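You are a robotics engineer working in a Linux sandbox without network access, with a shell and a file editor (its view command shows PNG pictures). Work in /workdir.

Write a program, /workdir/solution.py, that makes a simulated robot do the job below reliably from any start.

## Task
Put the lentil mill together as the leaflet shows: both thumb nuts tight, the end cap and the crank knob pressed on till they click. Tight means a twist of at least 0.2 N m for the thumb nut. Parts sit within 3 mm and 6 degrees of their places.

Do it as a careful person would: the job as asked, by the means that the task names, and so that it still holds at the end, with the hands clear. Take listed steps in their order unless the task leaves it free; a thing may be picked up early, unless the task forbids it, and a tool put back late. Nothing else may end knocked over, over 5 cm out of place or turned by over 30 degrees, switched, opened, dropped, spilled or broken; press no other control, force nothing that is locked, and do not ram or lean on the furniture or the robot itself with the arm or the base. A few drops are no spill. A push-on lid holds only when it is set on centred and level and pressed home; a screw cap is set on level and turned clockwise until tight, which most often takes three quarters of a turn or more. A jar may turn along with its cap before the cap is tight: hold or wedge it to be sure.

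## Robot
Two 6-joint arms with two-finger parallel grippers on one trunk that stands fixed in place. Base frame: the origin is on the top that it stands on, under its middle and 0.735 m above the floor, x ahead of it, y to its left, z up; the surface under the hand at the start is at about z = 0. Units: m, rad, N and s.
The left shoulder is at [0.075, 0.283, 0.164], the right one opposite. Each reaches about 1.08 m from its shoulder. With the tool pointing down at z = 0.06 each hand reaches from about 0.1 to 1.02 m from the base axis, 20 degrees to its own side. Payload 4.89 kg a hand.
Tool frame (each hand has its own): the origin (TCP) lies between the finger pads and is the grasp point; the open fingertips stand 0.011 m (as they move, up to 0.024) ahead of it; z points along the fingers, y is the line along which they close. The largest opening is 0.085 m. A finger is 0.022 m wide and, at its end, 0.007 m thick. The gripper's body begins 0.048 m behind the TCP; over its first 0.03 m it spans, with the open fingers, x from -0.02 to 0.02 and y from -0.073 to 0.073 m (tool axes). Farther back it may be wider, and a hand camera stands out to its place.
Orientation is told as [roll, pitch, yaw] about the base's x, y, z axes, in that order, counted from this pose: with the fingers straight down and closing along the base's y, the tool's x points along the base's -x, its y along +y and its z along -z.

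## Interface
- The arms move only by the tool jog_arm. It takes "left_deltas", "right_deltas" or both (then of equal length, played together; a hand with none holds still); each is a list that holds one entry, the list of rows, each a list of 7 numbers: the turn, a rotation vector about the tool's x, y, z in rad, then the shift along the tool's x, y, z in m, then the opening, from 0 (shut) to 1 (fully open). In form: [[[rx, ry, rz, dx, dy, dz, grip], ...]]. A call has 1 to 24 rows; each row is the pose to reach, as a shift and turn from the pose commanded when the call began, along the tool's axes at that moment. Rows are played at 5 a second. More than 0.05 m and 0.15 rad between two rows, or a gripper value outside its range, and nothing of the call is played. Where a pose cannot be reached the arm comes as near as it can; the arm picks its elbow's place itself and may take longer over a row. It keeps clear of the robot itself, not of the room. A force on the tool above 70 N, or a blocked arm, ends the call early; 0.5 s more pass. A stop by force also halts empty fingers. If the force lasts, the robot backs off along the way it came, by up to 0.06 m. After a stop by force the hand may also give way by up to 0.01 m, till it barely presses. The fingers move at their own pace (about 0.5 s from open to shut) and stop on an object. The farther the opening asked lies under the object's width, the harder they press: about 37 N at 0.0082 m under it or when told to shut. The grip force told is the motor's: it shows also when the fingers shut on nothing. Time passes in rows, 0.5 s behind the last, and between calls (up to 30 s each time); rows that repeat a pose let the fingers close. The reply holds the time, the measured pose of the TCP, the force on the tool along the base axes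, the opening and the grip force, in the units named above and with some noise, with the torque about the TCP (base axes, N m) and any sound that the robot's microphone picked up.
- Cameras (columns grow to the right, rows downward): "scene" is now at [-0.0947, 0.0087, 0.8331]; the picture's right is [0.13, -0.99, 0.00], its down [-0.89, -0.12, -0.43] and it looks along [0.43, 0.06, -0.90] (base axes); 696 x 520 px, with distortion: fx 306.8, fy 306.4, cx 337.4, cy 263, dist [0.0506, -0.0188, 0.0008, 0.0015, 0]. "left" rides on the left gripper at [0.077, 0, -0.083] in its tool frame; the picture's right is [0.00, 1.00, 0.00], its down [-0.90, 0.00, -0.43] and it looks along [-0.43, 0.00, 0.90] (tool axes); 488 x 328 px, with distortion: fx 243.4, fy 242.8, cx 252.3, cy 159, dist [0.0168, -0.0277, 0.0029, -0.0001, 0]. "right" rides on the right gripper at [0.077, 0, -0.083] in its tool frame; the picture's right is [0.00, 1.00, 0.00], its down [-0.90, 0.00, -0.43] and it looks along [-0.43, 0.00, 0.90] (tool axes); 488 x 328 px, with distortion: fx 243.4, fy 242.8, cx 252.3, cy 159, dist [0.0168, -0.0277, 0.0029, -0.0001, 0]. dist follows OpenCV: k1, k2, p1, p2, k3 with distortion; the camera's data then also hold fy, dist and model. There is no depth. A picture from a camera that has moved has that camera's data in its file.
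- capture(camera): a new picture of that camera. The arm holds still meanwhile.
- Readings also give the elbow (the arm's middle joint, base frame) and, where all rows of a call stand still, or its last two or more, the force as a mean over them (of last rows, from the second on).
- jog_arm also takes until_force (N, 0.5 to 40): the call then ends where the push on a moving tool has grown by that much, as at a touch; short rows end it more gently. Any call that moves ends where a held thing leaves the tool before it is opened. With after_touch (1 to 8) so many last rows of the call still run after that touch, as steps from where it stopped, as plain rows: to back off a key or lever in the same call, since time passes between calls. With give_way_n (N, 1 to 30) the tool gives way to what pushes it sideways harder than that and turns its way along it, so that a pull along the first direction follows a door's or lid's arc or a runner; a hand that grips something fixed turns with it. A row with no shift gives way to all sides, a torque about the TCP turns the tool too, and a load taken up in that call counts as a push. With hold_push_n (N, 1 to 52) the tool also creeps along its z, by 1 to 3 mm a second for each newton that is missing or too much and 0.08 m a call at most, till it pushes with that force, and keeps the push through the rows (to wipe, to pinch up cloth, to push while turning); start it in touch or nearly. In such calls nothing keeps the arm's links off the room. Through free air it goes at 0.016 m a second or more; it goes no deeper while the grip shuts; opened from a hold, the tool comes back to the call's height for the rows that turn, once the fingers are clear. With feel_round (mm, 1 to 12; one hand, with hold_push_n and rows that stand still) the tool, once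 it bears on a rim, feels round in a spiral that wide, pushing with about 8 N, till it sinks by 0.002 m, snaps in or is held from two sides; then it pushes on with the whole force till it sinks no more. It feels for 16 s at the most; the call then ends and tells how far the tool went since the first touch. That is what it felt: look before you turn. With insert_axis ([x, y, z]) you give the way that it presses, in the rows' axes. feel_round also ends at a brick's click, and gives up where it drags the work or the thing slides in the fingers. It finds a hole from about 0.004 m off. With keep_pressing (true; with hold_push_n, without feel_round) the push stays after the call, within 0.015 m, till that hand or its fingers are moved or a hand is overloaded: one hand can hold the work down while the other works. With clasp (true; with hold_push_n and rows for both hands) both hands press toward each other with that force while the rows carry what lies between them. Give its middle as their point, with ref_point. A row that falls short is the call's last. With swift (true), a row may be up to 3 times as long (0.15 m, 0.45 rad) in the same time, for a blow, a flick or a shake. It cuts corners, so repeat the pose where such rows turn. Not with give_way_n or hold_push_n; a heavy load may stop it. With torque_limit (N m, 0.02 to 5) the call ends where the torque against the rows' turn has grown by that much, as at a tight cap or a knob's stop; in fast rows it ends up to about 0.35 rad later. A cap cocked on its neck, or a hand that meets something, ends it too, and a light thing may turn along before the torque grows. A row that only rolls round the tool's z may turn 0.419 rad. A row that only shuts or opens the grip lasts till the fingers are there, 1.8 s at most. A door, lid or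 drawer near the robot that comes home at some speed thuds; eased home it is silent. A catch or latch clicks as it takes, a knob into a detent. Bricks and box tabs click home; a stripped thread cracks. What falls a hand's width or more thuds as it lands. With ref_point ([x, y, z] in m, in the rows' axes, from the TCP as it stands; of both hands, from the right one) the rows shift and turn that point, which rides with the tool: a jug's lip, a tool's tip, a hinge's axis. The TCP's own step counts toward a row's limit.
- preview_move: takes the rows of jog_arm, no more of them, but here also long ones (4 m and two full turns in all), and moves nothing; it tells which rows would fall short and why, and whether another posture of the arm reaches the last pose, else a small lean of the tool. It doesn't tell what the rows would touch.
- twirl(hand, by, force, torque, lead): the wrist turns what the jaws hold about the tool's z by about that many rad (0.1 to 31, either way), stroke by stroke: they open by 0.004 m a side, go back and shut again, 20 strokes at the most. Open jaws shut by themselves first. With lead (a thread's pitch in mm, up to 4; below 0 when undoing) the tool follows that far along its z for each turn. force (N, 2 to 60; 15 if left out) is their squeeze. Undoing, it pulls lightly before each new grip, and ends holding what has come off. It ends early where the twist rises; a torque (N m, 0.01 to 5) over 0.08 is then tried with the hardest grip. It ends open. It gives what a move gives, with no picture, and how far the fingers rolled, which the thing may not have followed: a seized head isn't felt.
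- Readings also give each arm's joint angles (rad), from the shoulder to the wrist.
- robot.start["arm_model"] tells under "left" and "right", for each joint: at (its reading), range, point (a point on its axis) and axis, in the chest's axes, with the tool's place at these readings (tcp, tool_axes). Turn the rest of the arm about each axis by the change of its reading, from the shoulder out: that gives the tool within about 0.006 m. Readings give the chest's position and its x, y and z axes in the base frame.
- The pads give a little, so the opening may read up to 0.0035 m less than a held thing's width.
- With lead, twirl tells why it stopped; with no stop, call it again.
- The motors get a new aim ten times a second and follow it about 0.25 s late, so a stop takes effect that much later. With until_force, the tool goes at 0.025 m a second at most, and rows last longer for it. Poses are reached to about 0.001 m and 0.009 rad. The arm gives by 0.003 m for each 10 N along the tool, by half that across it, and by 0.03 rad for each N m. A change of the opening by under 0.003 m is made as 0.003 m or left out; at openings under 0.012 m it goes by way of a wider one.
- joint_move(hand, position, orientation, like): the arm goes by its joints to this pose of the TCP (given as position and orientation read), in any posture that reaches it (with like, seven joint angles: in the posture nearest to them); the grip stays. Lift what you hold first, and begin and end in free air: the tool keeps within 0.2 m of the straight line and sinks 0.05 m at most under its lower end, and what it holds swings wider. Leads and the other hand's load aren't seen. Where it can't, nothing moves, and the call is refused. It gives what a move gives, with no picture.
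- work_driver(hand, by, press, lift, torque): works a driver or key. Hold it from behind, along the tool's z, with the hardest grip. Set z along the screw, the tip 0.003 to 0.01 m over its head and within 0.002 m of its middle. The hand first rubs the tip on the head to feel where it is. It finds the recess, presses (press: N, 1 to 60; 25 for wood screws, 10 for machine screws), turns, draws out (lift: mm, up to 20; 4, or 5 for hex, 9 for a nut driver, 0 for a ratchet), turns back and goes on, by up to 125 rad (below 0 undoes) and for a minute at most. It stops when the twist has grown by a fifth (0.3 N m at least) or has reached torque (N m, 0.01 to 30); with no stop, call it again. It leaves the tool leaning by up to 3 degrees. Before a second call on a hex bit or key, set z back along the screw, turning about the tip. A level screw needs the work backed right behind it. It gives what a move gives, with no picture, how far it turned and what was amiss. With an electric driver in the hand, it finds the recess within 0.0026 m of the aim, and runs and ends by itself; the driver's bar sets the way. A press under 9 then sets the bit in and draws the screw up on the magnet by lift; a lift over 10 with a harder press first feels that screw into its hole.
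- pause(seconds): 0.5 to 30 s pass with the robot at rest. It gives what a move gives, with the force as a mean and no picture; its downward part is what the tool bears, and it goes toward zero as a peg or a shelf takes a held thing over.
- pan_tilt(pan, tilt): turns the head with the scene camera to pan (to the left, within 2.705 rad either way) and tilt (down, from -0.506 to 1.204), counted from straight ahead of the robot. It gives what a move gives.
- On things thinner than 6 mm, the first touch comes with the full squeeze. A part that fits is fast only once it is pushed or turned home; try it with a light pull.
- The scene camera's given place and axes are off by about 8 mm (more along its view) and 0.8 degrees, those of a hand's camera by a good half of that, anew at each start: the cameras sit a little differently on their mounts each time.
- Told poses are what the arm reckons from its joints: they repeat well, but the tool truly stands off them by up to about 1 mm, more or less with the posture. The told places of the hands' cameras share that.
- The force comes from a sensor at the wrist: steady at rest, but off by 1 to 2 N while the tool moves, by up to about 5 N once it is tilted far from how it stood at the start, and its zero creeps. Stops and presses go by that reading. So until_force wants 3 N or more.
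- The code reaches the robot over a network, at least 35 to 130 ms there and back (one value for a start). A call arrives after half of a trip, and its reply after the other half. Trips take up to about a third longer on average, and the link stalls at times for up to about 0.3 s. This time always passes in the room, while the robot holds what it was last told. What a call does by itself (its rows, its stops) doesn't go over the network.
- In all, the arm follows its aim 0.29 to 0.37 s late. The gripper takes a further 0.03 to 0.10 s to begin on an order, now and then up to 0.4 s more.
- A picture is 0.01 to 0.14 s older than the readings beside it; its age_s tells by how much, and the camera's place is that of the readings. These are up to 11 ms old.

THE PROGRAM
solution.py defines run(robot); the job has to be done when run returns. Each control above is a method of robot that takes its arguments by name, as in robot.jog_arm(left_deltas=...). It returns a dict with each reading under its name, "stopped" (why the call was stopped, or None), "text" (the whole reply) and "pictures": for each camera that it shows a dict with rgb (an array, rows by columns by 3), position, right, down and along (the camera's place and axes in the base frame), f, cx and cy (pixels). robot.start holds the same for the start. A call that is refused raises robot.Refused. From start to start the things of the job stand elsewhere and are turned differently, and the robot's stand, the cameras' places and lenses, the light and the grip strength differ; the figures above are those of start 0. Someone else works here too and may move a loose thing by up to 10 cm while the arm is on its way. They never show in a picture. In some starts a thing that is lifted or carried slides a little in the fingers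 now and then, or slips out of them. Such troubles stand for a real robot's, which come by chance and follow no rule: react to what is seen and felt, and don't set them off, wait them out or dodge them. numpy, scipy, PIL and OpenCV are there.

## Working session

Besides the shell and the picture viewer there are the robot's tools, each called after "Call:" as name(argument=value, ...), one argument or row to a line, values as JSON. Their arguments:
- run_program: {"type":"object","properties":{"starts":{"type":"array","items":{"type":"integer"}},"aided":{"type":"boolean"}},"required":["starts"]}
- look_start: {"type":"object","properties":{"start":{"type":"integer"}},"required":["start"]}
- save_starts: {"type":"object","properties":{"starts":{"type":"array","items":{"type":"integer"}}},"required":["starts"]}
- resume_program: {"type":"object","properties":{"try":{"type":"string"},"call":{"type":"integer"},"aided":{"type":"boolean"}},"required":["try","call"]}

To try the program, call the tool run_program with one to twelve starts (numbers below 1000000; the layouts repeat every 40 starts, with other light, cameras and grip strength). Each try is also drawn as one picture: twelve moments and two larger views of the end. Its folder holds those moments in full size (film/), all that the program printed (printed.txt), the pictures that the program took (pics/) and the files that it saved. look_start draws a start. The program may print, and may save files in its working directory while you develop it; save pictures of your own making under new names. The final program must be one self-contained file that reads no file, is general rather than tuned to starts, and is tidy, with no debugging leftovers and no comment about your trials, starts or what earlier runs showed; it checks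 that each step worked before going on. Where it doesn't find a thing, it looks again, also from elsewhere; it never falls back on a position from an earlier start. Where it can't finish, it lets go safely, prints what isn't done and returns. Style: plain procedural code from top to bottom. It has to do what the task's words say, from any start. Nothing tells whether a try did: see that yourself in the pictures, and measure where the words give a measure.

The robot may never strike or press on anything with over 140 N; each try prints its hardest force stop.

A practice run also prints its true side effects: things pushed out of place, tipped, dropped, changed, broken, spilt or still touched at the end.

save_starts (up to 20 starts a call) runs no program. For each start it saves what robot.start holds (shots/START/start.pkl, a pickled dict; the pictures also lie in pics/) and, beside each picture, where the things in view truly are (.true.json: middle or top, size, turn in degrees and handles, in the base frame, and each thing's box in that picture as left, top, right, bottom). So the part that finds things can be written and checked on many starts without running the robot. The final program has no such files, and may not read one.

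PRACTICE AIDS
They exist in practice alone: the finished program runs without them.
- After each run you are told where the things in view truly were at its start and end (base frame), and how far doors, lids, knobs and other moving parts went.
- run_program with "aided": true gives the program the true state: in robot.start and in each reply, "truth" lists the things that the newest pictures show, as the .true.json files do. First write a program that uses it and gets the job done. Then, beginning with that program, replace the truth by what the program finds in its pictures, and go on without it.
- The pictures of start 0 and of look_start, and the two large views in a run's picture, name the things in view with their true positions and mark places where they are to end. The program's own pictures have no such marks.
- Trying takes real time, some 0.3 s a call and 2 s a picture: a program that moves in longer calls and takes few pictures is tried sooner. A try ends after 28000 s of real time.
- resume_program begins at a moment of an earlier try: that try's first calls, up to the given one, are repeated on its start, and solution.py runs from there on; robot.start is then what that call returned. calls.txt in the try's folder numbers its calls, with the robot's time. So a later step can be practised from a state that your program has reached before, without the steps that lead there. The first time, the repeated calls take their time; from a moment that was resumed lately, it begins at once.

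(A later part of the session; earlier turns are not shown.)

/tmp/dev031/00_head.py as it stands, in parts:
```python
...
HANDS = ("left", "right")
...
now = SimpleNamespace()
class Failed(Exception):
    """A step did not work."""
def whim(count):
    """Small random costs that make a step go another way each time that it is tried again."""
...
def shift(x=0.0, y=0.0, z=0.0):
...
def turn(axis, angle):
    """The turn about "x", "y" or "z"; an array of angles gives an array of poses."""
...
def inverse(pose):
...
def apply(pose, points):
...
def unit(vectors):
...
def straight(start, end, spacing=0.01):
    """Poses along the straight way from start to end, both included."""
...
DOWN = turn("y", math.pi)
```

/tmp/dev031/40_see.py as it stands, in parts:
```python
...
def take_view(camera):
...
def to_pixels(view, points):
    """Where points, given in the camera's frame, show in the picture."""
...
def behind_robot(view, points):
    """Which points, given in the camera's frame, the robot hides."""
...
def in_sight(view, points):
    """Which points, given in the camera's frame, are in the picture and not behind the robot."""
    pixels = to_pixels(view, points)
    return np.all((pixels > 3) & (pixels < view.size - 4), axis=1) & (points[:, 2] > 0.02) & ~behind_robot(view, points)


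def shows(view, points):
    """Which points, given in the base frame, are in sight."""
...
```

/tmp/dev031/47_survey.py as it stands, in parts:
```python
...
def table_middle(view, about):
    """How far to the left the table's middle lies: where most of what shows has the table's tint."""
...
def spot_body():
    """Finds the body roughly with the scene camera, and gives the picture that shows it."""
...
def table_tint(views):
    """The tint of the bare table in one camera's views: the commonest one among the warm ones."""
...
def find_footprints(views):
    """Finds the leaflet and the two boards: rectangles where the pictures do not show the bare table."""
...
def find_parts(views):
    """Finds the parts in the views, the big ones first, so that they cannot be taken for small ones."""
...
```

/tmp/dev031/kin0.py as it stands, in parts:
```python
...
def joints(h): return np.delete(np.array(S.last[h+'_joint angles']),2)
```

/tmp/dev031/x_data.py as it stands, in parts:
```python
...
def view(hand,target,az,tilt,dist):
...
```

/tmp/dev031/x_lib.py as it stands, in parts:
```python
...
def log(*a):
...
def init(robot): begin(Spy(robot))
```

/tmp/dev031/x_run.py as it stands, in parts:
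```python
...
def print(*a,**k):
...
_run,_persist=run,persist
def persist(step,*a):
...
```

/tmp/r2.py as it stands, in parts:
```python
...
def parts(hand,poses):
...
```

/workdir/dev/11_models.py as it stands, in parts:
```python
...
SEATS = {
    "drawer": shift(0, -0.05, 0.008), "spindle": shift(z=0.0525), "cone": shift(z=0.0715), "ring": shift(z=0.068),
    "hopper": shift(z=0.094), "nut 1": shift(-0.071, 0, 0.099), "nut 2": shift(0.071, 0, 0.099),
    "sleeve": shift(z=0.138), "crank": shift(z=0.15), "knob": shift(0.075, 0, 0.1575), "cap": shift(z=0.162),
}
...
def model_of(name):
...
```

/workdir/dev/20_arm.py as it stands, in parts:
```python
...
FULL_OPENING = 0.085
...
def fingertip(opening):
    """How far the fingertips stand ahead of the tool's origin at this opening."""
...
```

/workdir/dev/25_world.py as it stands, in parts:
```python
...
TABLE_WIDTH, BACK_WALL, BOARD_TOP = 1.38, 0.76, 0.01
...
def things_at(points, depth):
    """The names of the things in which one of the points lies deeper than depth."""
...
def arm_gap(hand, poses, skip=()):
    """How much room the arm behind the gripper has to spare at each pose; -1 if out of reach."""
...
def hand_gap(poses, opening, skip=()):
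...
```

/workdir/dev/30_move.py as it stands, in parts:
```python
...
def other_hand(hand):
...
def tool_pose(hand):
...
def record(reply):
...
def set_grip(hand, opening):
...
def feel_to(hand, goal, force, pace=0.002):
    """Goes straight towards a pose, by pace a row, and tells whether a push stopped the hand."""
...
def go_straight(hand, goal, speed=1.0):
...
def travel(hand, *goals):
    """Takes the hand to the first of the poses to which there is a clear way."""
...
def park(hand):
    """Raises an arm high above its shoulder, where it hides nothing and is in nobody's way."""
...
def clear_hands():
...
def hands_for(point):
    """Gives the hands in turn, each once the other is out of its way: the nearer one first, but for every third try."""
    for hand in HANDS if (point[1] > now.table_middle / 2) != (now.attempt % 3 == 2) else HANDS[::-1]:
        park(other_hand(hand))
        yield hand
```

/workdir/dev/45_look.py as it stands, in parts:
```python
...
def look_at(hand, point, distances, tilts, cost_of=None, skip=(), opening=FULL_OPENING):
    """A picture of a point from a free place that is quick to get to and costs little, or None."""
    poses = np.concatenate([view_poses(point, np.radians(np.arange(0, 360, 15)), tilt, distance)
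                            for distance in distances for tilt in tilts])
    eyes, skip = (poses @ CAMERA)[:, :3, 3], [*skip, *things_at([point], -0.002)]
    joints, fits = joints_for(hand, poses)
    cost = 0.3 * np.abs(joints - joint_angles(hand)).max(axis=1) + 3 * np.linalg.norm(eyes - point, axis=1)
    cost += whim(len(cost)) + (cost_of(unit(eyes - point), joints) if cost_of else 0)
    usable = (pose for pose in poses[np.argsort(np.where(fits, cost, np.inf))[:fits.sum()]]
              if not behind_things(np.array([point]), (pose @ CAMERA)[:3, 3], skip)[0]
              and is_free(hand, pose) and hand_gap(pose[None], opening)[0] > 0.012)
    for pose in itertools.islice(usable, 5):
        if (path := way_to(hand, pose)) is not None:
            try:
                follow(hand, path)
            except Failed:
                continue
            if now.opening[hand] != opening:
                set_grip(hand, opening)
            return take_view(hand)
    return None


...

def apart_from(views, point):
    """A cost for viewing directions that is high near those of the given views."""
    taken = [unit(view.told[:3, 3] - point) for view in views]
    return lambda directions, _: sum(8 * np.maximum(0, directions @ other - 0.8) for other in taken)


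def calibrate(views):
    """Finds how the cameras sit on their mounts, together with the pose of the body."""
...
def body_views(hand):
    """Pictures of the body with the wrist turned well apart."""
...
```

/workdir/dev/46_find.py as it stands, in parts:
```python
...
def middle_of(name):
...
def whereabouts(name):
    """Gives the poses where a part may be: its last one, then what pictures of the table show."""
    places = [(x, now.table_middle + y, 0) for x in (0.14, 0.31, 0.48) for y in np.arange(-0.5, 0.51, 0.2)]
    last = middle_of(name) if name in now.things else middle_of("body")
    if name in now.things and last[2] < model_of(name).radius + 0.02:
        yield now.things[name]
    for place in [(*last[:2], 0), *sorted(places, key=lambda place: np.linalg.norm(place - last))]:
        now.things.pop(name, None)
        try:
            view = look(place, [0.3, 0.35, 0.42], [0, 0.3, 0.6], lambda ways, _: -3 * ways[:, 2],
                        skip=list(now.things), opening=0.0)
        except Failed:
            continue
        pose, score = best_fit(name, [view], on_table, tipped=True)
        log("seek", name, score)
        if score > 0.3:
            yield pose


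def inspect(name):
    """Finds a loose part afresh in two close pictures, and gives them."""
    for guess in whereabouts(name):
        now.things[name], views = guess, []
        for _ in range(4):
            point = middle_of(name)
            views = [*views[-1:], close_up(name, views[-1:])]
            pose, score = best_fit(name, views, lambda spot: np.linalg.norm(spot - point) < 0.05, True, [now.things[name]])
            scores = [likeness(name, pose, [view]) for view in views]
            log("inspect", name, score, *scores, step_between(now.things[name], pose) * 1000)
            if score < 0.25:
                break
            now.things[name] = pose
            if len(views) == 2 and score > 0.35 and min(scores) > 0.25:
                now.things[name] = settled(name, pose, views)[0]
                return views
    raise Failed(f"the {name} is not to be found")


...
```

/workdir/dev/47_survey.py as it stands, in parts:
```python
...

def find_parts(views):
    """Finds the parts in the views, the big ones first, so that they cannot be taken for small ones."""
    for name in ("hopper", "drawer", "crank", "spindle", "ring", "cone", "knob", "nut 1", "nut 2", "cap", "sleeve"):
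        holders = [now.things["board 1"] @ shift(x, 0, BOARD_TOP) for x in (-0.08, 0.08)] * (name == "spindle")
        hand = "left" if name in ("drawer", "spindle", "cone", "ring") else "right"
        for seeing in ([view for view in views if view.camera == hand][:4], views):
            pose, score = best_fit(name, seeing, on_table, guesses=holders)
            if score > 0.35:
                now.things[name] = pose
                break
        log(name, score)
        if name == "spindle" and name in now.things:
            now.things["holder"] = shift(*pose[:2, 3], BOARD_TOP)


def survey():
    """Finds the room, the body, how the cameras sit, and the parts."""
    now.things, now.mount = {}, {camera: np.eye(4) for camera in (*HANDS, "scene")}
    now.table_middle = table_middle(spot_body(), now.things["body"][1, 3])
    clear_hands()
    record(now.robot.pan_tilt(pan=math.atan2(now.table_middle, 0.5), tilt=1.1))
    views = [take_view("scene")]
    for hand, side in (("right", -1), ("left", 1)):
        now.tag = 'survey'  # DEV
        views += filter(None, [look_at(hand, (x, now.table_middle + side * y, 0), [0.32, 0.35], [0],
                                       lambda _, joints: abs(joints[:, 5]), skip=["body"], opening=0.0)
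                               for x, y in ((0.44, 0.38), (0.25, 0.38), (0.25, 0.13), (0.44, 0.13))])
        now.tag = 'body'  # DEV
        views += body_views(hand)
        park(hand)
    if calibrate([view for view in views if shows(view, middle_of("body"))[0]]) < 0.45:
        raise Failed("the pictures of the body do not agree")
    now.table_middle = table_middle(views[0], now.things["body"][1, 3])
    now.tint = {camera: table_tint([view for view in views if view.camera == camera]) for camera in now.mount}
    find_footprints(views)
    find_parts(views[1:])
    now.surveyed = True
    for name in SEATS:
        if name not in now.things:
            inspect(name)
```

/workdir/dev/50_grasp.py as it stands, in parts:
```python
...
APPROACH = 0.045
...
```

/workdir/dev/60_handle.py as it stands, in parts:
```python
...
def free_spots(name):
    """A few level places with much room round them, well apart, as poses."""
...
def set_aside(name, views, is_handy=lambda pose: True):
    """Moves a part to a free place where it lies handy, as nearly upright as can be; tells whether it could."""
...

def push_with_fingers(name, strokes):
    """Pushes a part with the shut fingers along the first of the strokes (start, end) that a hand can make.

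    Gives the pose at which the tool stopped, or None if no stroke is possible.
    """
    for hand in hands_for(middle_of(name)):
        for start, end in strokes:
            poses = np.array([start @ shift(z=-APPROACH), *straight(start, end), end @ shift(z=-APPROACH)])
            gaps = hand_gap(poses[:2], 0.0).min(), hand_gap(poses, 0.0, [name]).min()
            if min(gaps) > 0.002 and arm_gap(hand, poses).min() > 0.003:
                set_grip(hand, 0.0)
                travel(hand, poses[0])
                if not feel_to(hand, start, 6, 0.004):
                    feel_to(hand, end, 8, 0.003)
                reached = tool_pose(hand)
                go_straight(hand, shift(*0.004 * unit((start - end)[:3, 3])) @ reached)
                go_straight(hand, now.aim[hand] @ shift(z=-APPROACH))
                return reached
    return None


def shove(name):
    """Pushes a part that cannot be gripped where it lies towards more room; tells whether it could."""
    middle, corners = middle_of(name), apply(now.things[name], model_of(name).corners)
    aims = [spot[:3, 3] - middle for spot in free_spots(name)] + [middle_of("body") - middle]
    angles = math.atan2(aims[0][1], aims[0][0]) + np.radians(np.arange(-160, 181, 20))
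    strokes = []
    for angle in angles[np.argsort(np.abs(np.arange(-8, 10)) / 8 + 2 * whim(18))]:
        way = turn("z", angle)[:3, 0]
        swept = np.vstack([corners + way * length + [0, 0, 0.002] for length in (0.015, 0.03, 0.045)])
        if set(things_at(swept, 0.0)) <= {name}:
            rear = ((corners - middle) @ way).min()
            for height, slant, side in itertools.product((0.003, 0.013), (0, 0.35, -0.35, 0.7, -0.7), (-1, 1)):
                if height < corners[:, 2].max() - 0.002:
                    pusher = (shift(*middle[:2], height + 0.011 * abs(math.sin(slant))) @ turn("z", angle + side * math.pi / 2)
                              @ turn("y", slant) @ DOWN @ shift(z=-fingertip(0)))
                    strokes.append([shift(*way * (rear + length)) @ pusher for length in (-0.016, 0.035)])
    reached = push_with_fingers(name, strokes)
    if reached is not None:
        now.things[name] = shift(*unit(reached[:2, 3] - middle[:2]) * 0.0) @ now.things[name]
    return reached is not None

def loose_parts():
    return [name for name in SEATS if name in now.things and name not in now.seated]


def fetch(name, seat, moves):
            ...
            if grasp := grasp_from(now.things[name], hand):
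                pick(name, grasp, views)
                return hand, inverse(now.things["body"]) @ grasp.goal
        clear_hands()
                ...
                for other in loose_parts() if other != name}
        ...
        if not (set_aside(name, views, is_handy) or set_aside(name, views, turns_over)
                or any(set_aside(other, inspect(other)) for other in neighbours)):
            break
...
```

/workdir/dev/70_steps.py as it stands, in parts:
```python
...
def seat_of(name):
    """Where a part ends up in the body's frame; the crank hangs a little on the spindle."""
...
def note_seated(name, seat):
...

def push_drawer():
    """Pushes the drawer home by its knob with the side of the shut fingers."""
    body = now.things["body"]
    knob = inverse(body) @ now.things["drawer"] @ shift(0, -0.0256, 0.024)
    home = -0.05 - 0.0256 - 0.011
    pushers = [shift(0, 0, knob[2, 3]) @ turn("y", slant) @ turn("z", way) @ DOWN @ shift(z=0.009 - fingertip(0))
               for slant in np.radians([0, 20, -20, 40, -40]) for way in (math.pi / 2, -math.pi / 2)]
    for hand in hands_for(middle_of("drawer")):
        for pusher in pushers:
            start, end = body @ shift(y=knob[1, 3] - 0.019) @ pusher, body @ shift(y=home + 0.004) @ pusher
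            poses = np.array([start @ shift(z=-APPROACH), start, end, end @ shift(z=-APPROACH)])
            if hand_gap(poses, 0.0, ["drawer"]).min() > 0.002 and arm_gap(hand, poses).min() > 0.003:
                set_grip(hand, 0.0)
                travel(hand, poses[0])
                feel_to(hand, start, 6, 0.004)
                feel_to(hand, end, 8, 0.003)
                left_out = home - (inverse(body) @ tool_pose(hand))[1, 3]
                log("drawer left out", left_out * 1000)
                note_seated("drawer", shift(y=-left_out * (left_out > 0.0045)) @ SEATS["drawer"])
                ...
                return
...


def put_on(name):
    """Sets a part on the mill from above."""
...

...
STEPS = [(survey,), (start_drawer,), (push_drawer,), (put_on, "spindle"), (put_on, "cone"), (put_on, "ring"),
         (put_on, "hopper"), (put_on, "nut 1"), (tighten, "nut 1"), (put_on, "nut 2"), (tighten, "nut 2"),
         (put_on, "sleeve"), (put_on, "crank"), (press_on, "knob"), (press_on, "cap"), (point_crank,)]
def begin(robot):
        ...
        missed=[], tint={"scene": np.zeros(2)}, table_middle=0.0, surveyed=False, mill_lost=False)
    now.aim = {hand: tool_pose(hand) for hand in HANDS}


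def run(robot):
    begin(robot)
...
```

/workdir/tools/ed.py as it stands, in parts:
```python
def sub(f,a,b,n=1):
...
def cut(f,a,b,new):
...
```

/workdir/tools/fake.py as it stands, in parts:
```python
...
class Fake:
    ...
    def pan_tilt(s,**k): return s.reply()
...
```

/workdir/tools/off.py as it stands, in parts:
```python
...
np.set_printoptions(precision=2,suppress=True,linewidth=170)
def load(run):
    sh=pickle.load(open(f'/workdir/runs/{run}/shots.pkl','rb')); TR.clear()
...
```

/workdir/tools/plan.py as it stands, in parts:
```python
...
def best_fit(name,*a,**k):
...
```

```bash
cd /workdir && python3 - <<'E'
exec(open('tools/ed.py').read())
cut('60_handle.py','def push_with_fingers','def loose_parts():','''def push_with_fingers(name, strokes):
    """Pushes a part with the shut fingers, along the first of the strokes (start, end) that a hand can make.

    Gives the shift that the tool made from the start, or None if no stroke is possible.
    """
    for hand in hands_for(middle_of(name)):
        for start, end in strokes:
            poses = np.array([start @ shift(z=-APPROACH), *straight(start, end), end @ shift(z=-APPROACH)])
            if (hand_gap(poses[:2], 0.0).min() > 0.002 and hand_gap(poses, 0.0, [name]).min() > 0.002
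                    and arm_gap(hand, poses).min() > 0.003):
                set_grip(hand, 0.0)
                travel(hand, poses[0])
                if not feel_to(hand, start, 6, 0.004):
                    feel_to(hand, end, 8, 0.003)
                made = (tool_pose(hand) - start)[:3, 3]
                go_straight(hand, shift(*0.004 * unit((start - end)[:3, 3])) @ tool_pose(hand))
                go_straight(hand, now.aim[hand] @ shift(z=-APPROACH))
                return made
    return None


def shove(name):
    """Pushes a part that cannot be gripped where it lies towards more room; tells whether it could."""
    middle, corners = middle_of(name), apply(now.things[name], model_of(name).corners)
    aim = [*free_spots(name), now.things["body"]][0][:3, 3] - middle
    swerves, strokes = np.radians(np.arange(-160, 181, 20)), []
    for swerve in swerves[np.argsort(np.abs(swerves) + 8 * whim(len(swerves)))]:
        frame = shift(*middle[:2]) @ turn("z", math.atan2(aim[1], aim[0]) + swerve)
        swept = np.vstack([corners + length * frame[:3, 0] + [0, 0, 0.003] for length in (0.015, 0.03, 0.045)])
        if set(things_at(swept, 0.0)) <= {name}:
            rear = apply(inverse(frame), corners)[:, 0].min()
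            for floor, slant, side in itertools.product((0, BOARD_TOP), (0, 0.35, -0.35, 0.7, -0.7), (-1, 1)):
                pusher = (shift(z=floor + 0.0025 + 0.011 * abs(math.sin(slant))) @ turn("z", side * math.pi / 2)
                          @ turn("y", slant) @ DOWN @ shift(z=-fingertip(0)))
                if floor + 0.005 < corners[:, 2].max():
                    strokes.append([frame @ shift(x=rear + length) @ pusher for length in (-0.016, 0.035)])
    made = push_with_fingers(name, strokes)
    if made is not None:
        log("shoved", name, made * 1000)
        now.things[name] = shift(*0.8 * made[:2]) @ now.things[name]
    return made is not None


''')
sub('60_handle.py','''                or any(set_aside(other, inspect(other)) for other in neighbours)):''','''                or any(set_aside(other, inspect(other)) for other in neighbours) or shove(name)):''')
cut('70_steps.py','def push_drawer','def put_on','''def push_drawer():
    """Pushes the drawer home by its knob with the side of the shut fingers."""
    body = now.things["body"]
    knob = apply(inverse(body) @ now.things["drawer"], [0, -0.0256, 0.024])
    start, home = knob[1] - 0.019, -0.05 - 0.0256 - 0.011
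    pushers = [shift(z=knob[2]) @ turn("y", slant) @ turn("z", way) @ DOWN @ shift(z=0.009 - fingertip(0))
               for slant in np.radians([0, 20, -20, 40, -40]) for way in (math.pi / 2, -math.pi / 2)]
    made = push_with_fingers("drawer", [[body @ shift(y=y) @ pusher for y in (start, home + 0.004)] for pusher in pushers])
    if made is None:
        raise Failed("neither hand can get at the drawer")
    left_out = home - start - made @ body[:3, 1]
    log("drawer left out", left_out * 1000)
    note_seated("drawer", shift(y=-left_out * (left_out > 0.0045)) @ SEATS["drawer"])
    if left_out > 0.0045:
        raise Failed("the drawer is not shut")


''')
# blind cameras
sub('30_move.py','''    """Gives the hands in turn, each once the other is out of its way: the nearer one first, but for every third try."""
    for hand in HANDS if (point[1] > now.table_middle / 2) != (now.attempt % 3 == 2) else HANDS[::-1]:
''','''    """Gives the hands in turn, each once the other is out of its way.

    One whose camera sees comes first, and else the nearer one; on every third try it is the other way round.
    """
    hands = sorted(HANDS if point[1] > now.table_middle / 2 else HANDS[::-1], key=lambda hand: hand in now.blind)
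    for hand in hands[::-1] if now.attempt % 3 == 2 else hands:
''')
sub('40_see.py','''    """Which points, given in the camera's frame, are in the picture and not behind the robot."""
    pixels = to_pixels(view, points)
    return np.all((pixels > 3) & (pixels < view.size - 4), axis=1) & (points[:, 2] > 0.02) & ~behind_robot(view, points)
''','''    """Which points, given in the camera's frame, are in the picture and not behind the robot."""
    pixels = to_pixels(view, points)
    inside = np.all((pixels > 3) & (pixels < view.size - 4), axis=1) & (points[:, 2] > 0.02)
    return inside & ~behind_robot(view, points) & (view.camera not in now.blind)
''')
sub('45_look.py','''that is quick to get to and costs little, or None."""
''','''that is quick to get to and costs little, or None."""
    if hand in now.blind:
        return None
''')
sub('70_steps.py','''    now.aim = {hand: tool_pose(hand) for hand in HANDS}
''','''    now.aim = {hand: tool_pose(hand) for hand in HANDS}
    glare = {hand: (robot.start["pictures"][hand]["rgb"].min(axis=2) > 245).mean() for hand in HANDS}
    now.blind = [hand for hand in HANDS if glare[hand] > max(0.25, glare[other_hand(hand)])]
''')
cut('47_survey.py','def find_parts','    now.surveyed = True','''def find_parts(sides, views):
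    """Finds the parts, the big ones first, so that they cannot be taken for small ones.

    Each is sought in the views of that side of the table where it is laid out, and then in all.
    """
    for name in ("hopper", "drawer", "crank", "spindle", "ring", "cone", "knob", "nut 1", "nut 2", "cap", "sleeve"):
        holders = [now.things["board 1"] @ shift(x, 0, BOARD_TOP) for x in (-0.08, 0.08)] * (name == "spindle")
        for seeing in filter(None, [sides["left" if name in ("drawer", "spindle", "cone", "ring") else "right"], views]):
            pose, score = best_fit(name, seeing, on_table, guesses=holders)
            if score > 0.35:
                now.things[name] = pose
                break
        log(name, score)
        if name == "spindle" and name in now.things:
            now.things["holder"] = shift(*pose[:2, 3], BOARD_TOP)


def survey():
    """Finds the room, the body, how the cameras sit, and the parts."""
    now.things, now.mount = {}, {camera: np.eye(4) for camera in (*HANDS, "scene")}
    now.table_middle = table_middle(spot_body(), now.things["body"][1, 3])
    clear_hands()
    record(now.robot.pan_tilt(pan=math.atan2(now.table_middle, 0.5), tilt=1.1))
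    views, sides = [take_view("scene")], {}
    for side, sign in (("right", -1), ("left", 1)):
        hand = other_hand(side) if side in now.blind else side
        now.tag = 'survey'  # DEV
        sides[side] = [view for x, y in ((0.44, 0.38), (0.25, 0.38), (0.25, 0.13), (0.44, 0.13))
                       if (view := overview(hand, (x, now.table_middle + sign * y, 0)))]
        now.tag = 'body'  # DEV
        views += sides[side] + body_views(side)
        park(hand)
    if calibrate([view for view in views if shows(view, middle_of("body"))[0]]) < 0.45:
        raise Failed("the pictures of the body do not agree")
    now.table_middle = table_middle(views[0], now.things["body"][1, 3])
    now.tint = {view.camera: table_tint([same for same in views if same.camera == view.camera]) for view in views}
    find_footprints(views)
    find_parts(sides, views[1:])
''')
sub('45_look.py','def apart_from','''def overview(hand, point):
    """A picture of the table round a point, from as nearly straight above as can be, or None."""
    return look_at(hand, point, [0.32, 0.35, 0.42], [0, 0.3, 0.6], lambda ways, joints: abs(joints[:, 5]) - 40 * ways[:, 2],
                   skip=list(now.things), opening=0.0)


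def apart_from''')
E
grep -n "now.blind\|missed=" dev/*.py tools/*.py | head -20
```

```text
dev/30_move.py:194:    hands = sorted(HANDS if point[1] > now.table_middle / 2 else HANDS[::-1], key=lambda hand: hand in now.blind)
dev/40_see.py:93:    return inside & ~behind_robot(view, points) & (view.camera not in now.blind)
dev/45_look.py:13:    if hand in now.blind:
dev/47_survey.py:98:        hand = other_hand(side) if side in now.blind else side
dev/70_steps.py:411:        missed=[], tint={"scene": np.zeros(2)}, table_middle=0.0, surveyed=False, mill_lost=False)
dev/70_steps.py:414:    now.blind = [hand for hand in HANDS if glare[hand] > max(0.25, glare[other_hand(hand)])]
tools/off.py:35:    now.tint=s.get('tint'); now.table_middle=s.get('middle'); now.seated=s.get('seated'); now.surveyed=True; now.chance=np.random.default_rng(0); now.attempt=0; now.missed=[]
```

```bash
cd /workdir && python3 - <<'E'
exec(open('tools/ed.py').read())
cut('46_find.py','''    for place in [(*last[:2], 0)''','''def inspect''','''    for place in [(*last[:2], 0), *sorted(places, key=lambda place: np.linalg.norm(place - last))]:
        now.things.pop(name, None)
        if view := next(filter(None, (overview(hand, place) for hand in hands_for(place))), None):
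            pose, score = best_fit(name, [view], on_table, tipped=True)
            log("seek", name, score, pose[:3, 3] if score else None)
            if score > 0.3:
                yield pose


''')
s=open('tools/off.py').read(); s=s.replace("now.missed=[]","now.missed=[]; now.blind=[]"); s=s.replace("def load(run):","now.blind=[]\ndef load(run):"); open('tools/off.py','w').write(s)
E
cat > dev/x_drop.py <<'E'

# injected drops
DROPS={28:['spindle','nut 1'],8:['drawer','ring','knob'],34:['nut 2','crank'],0:['spindle','hopper','cap'],4:['cone','sleeve','crank'],9:['drawer','nut 1','knob'],
 10:['spindle','ring','sleeve'],15:['cone','hopper','cap'],18:['ring','nut 2','crank'],21:['spindle','nut 1','knob'],24:['cone','sleeve','cap'],27:['drawer','hopper','crank']}
START=int(os.getcwd().split('start')[-1]) if 'start' in os.getcwd() else -1
TODO=list(DROPS.get(START,[])); DUE={}; RNG=np.random.default_rng(START+1000); CPU=[0.0]
class Stop(BaseException): pass
_Spy=Spy
class Spy(_Spy):
    def __getattr__(s,k):
        g=_Spy.__getattr__(s,k)
        def h(**kw):
            if now.reading['clock']>2450: raise Stop()
            clock=now.reading['clock']+time.process_time()-CPU[0]
            try:
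                for hand in HANDS:
                    load=now.load[hand]
                    if k=='jog_arm' and hand+'_deltas' in kw and load and load.name in TODO and len(kw)==1:
                        DUE.setdefault(load.name,clock+RNG.uniform(1.2,5.5))
                        rows=kw[hand+'_deltas'][0]; n=max(0,math.ceil((DUE[load.name]-clock)/0.2))
                        if n<len(rows)-1:
                            TODO.remove(load.name)
                            rows=[r[:6]+[min(1,(load.width+0.016)/FULL_OPENING) if i>=n else 0.0] for i,r in enumerate(rows[:n+3])]
                            r=g(**{hand+'_deltas':[rows]}); log('INJECT',load.name,np.array(r[hand+'_position']))
                            r=g(**{hand+'_deltas':[[[0,0,0,0,0,0,0.0]]]}); r['stopped']='a held thing left the tool (injected)'
                            return r
                return g(**kw)
            finally: CPU[0]=time.process_time()
        return h
def run(robot):
    try: _run(Spy(robot))
    except Stop: builtins.print('OUT OF TIME')
E
tools/build.sh dev/x_lib.py dev/x_run.py dev/x_drop.py && cat > /tmp/t.py <<'E'
import sys; sys.argv=sys.argv[:1]
exec(open('/workdir/tools/plan.py').read())
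# only the drawer and the cap of layout 28
n=28
L={'pics':0,'moved':[]}
init(Fake(n)); now.things=dict(WORLDS[n]); now.surveyed=True; now.mount={c:np.eye(4) for c in('left','right','scene')}
now.table_middle=round(now.things['leaflet'][1,3]/0.05)*0.05-0.01
_log=log
def log(*a):
    if a[0] in('shoved','drawer left out'): print(a)
    _log(*a)
persist(clear_hands)
for st in STEPS[1:3]: print(st[0].__name__,persist(*st))
t=time.time(); print(middle_of('cap')); print(shove('cap'),time.time()-t, middle_of('cap'))
for name in ('ring','hopper','nut 1','sleeve','crank'): t=time.time(); print(name,shove(name),time.time()-t)
now.blind=['right']; clear_hands()
for x, y in ((0.44, 0.38), (0.25, 0.38), (0.25, 0.13), (0.44, 0.13)):
    v=overview('left',(x,now.table_middle-y,0)); print(v and v.told[:3,2:].T)
E
python3 /tmp/t.py
```

```text
start_drawer True
('drawer left out', -4.000000000000052)
push_drawer True
[ 0.16 -0.32  0.01]
('shoved', 'cap', array([-50.94,  -2.51,  -0.  ]))
True 1.3450870513916016 [ 0.12 -0.33  0.01]
('shoved', 'ring', array([26.89, 43.34, -0.  ]))
ring True 0.5642209053039551
('shoved', 'hopper', array([-38.53,  33.42,  -0.  ]))
hopper True 0.7428851127624512
('shoved', 'nut 1', array([-3.05, 50.91, -0.  ]))
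nut 1 True 0.45882678031921387
('shoved', 'sleeve', array([-40.7 , -30.73,  -0.  ]))
sleeve True 0.3964686393737793
('shoved', 'crank', array([-28.15, -42.53,   0.  ]))
crank True 0.453319787979126
[[-0.   -0.   -1.  ]
 [ 0.44 -0.49  0.32]]
[[-0.    0.   -1.  ]
 [ 0.25 -0.49  0.32]]
[[ 0.   -0.   -1.  ]
 [ 0.25 -0.24  0.32]]
[[ 0.    0.   -1.  ]
 [ 0.44 -0.24  0.32]]
```

```bash
cd /workdir && cat > /tmp/t.py <<'E'
import sys; sys.argv=sys.argv[:1]
exec(open('/workdir/tools/plan.py').read())
n=28
L={'pics':0,'moved':[]}
init(Fake(n)); now.things=dict(WORLDS[n]); now.surveyed=True; now.mount={c:np.eye(4) for c in('left','right','scene')}
now.table_middle=round(now.things['leaflet'][1,3]/0.05)*0.05-0.01
_log=log
def log(*a):
    if a[0] in('shoved','drawer left out'): print(a)
    _log(*a)
persist(clear_hands)
for k in SEATS:
    if k not in('cap',): note_seated(k,seat_of(k))
print(now.table_middle,apply(now.things['board 2'],model_of('board').corners)[:4],middle_of('cap'),now.things['cap'][:3,2],[s[:3,3] for s in free_spots('cap')])
t=time.time(); print(persist(press_on,'cap'),time.time()-t)
E
python3 /tmp/t.py
```

```text
-0.11 [[ 0.18 -0.25  0.  ]
 [ 0.16 -0.52  0.  ]
 [ 0.46 -0.55  0.  ]
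 [ 0.48 -0.28  0.  ]] [ 0.16 -0.32  0.01] [-0.48  0.88  0.05] [array([ 0.34, -0.33,  0.01]), array([ 0.22, -0.33,  0.01]), array([ 0.28, -0.41,  0.01]), array([ 0.34, -0.49,  0.01]), array([ 0.2 , -0.47,  0.01]), array([ 0.4 , -0.41,  0.01])]
('shoved', 'cap', array([-23.74,  45.14,  -0.  ]))
True 21.179933786392212
```

```bash
cd /workdir && rm -rf /tmp/dev032 && cp -r dev /tmp/dev032 && grep -c "" solution.py
```

```text
2341
```

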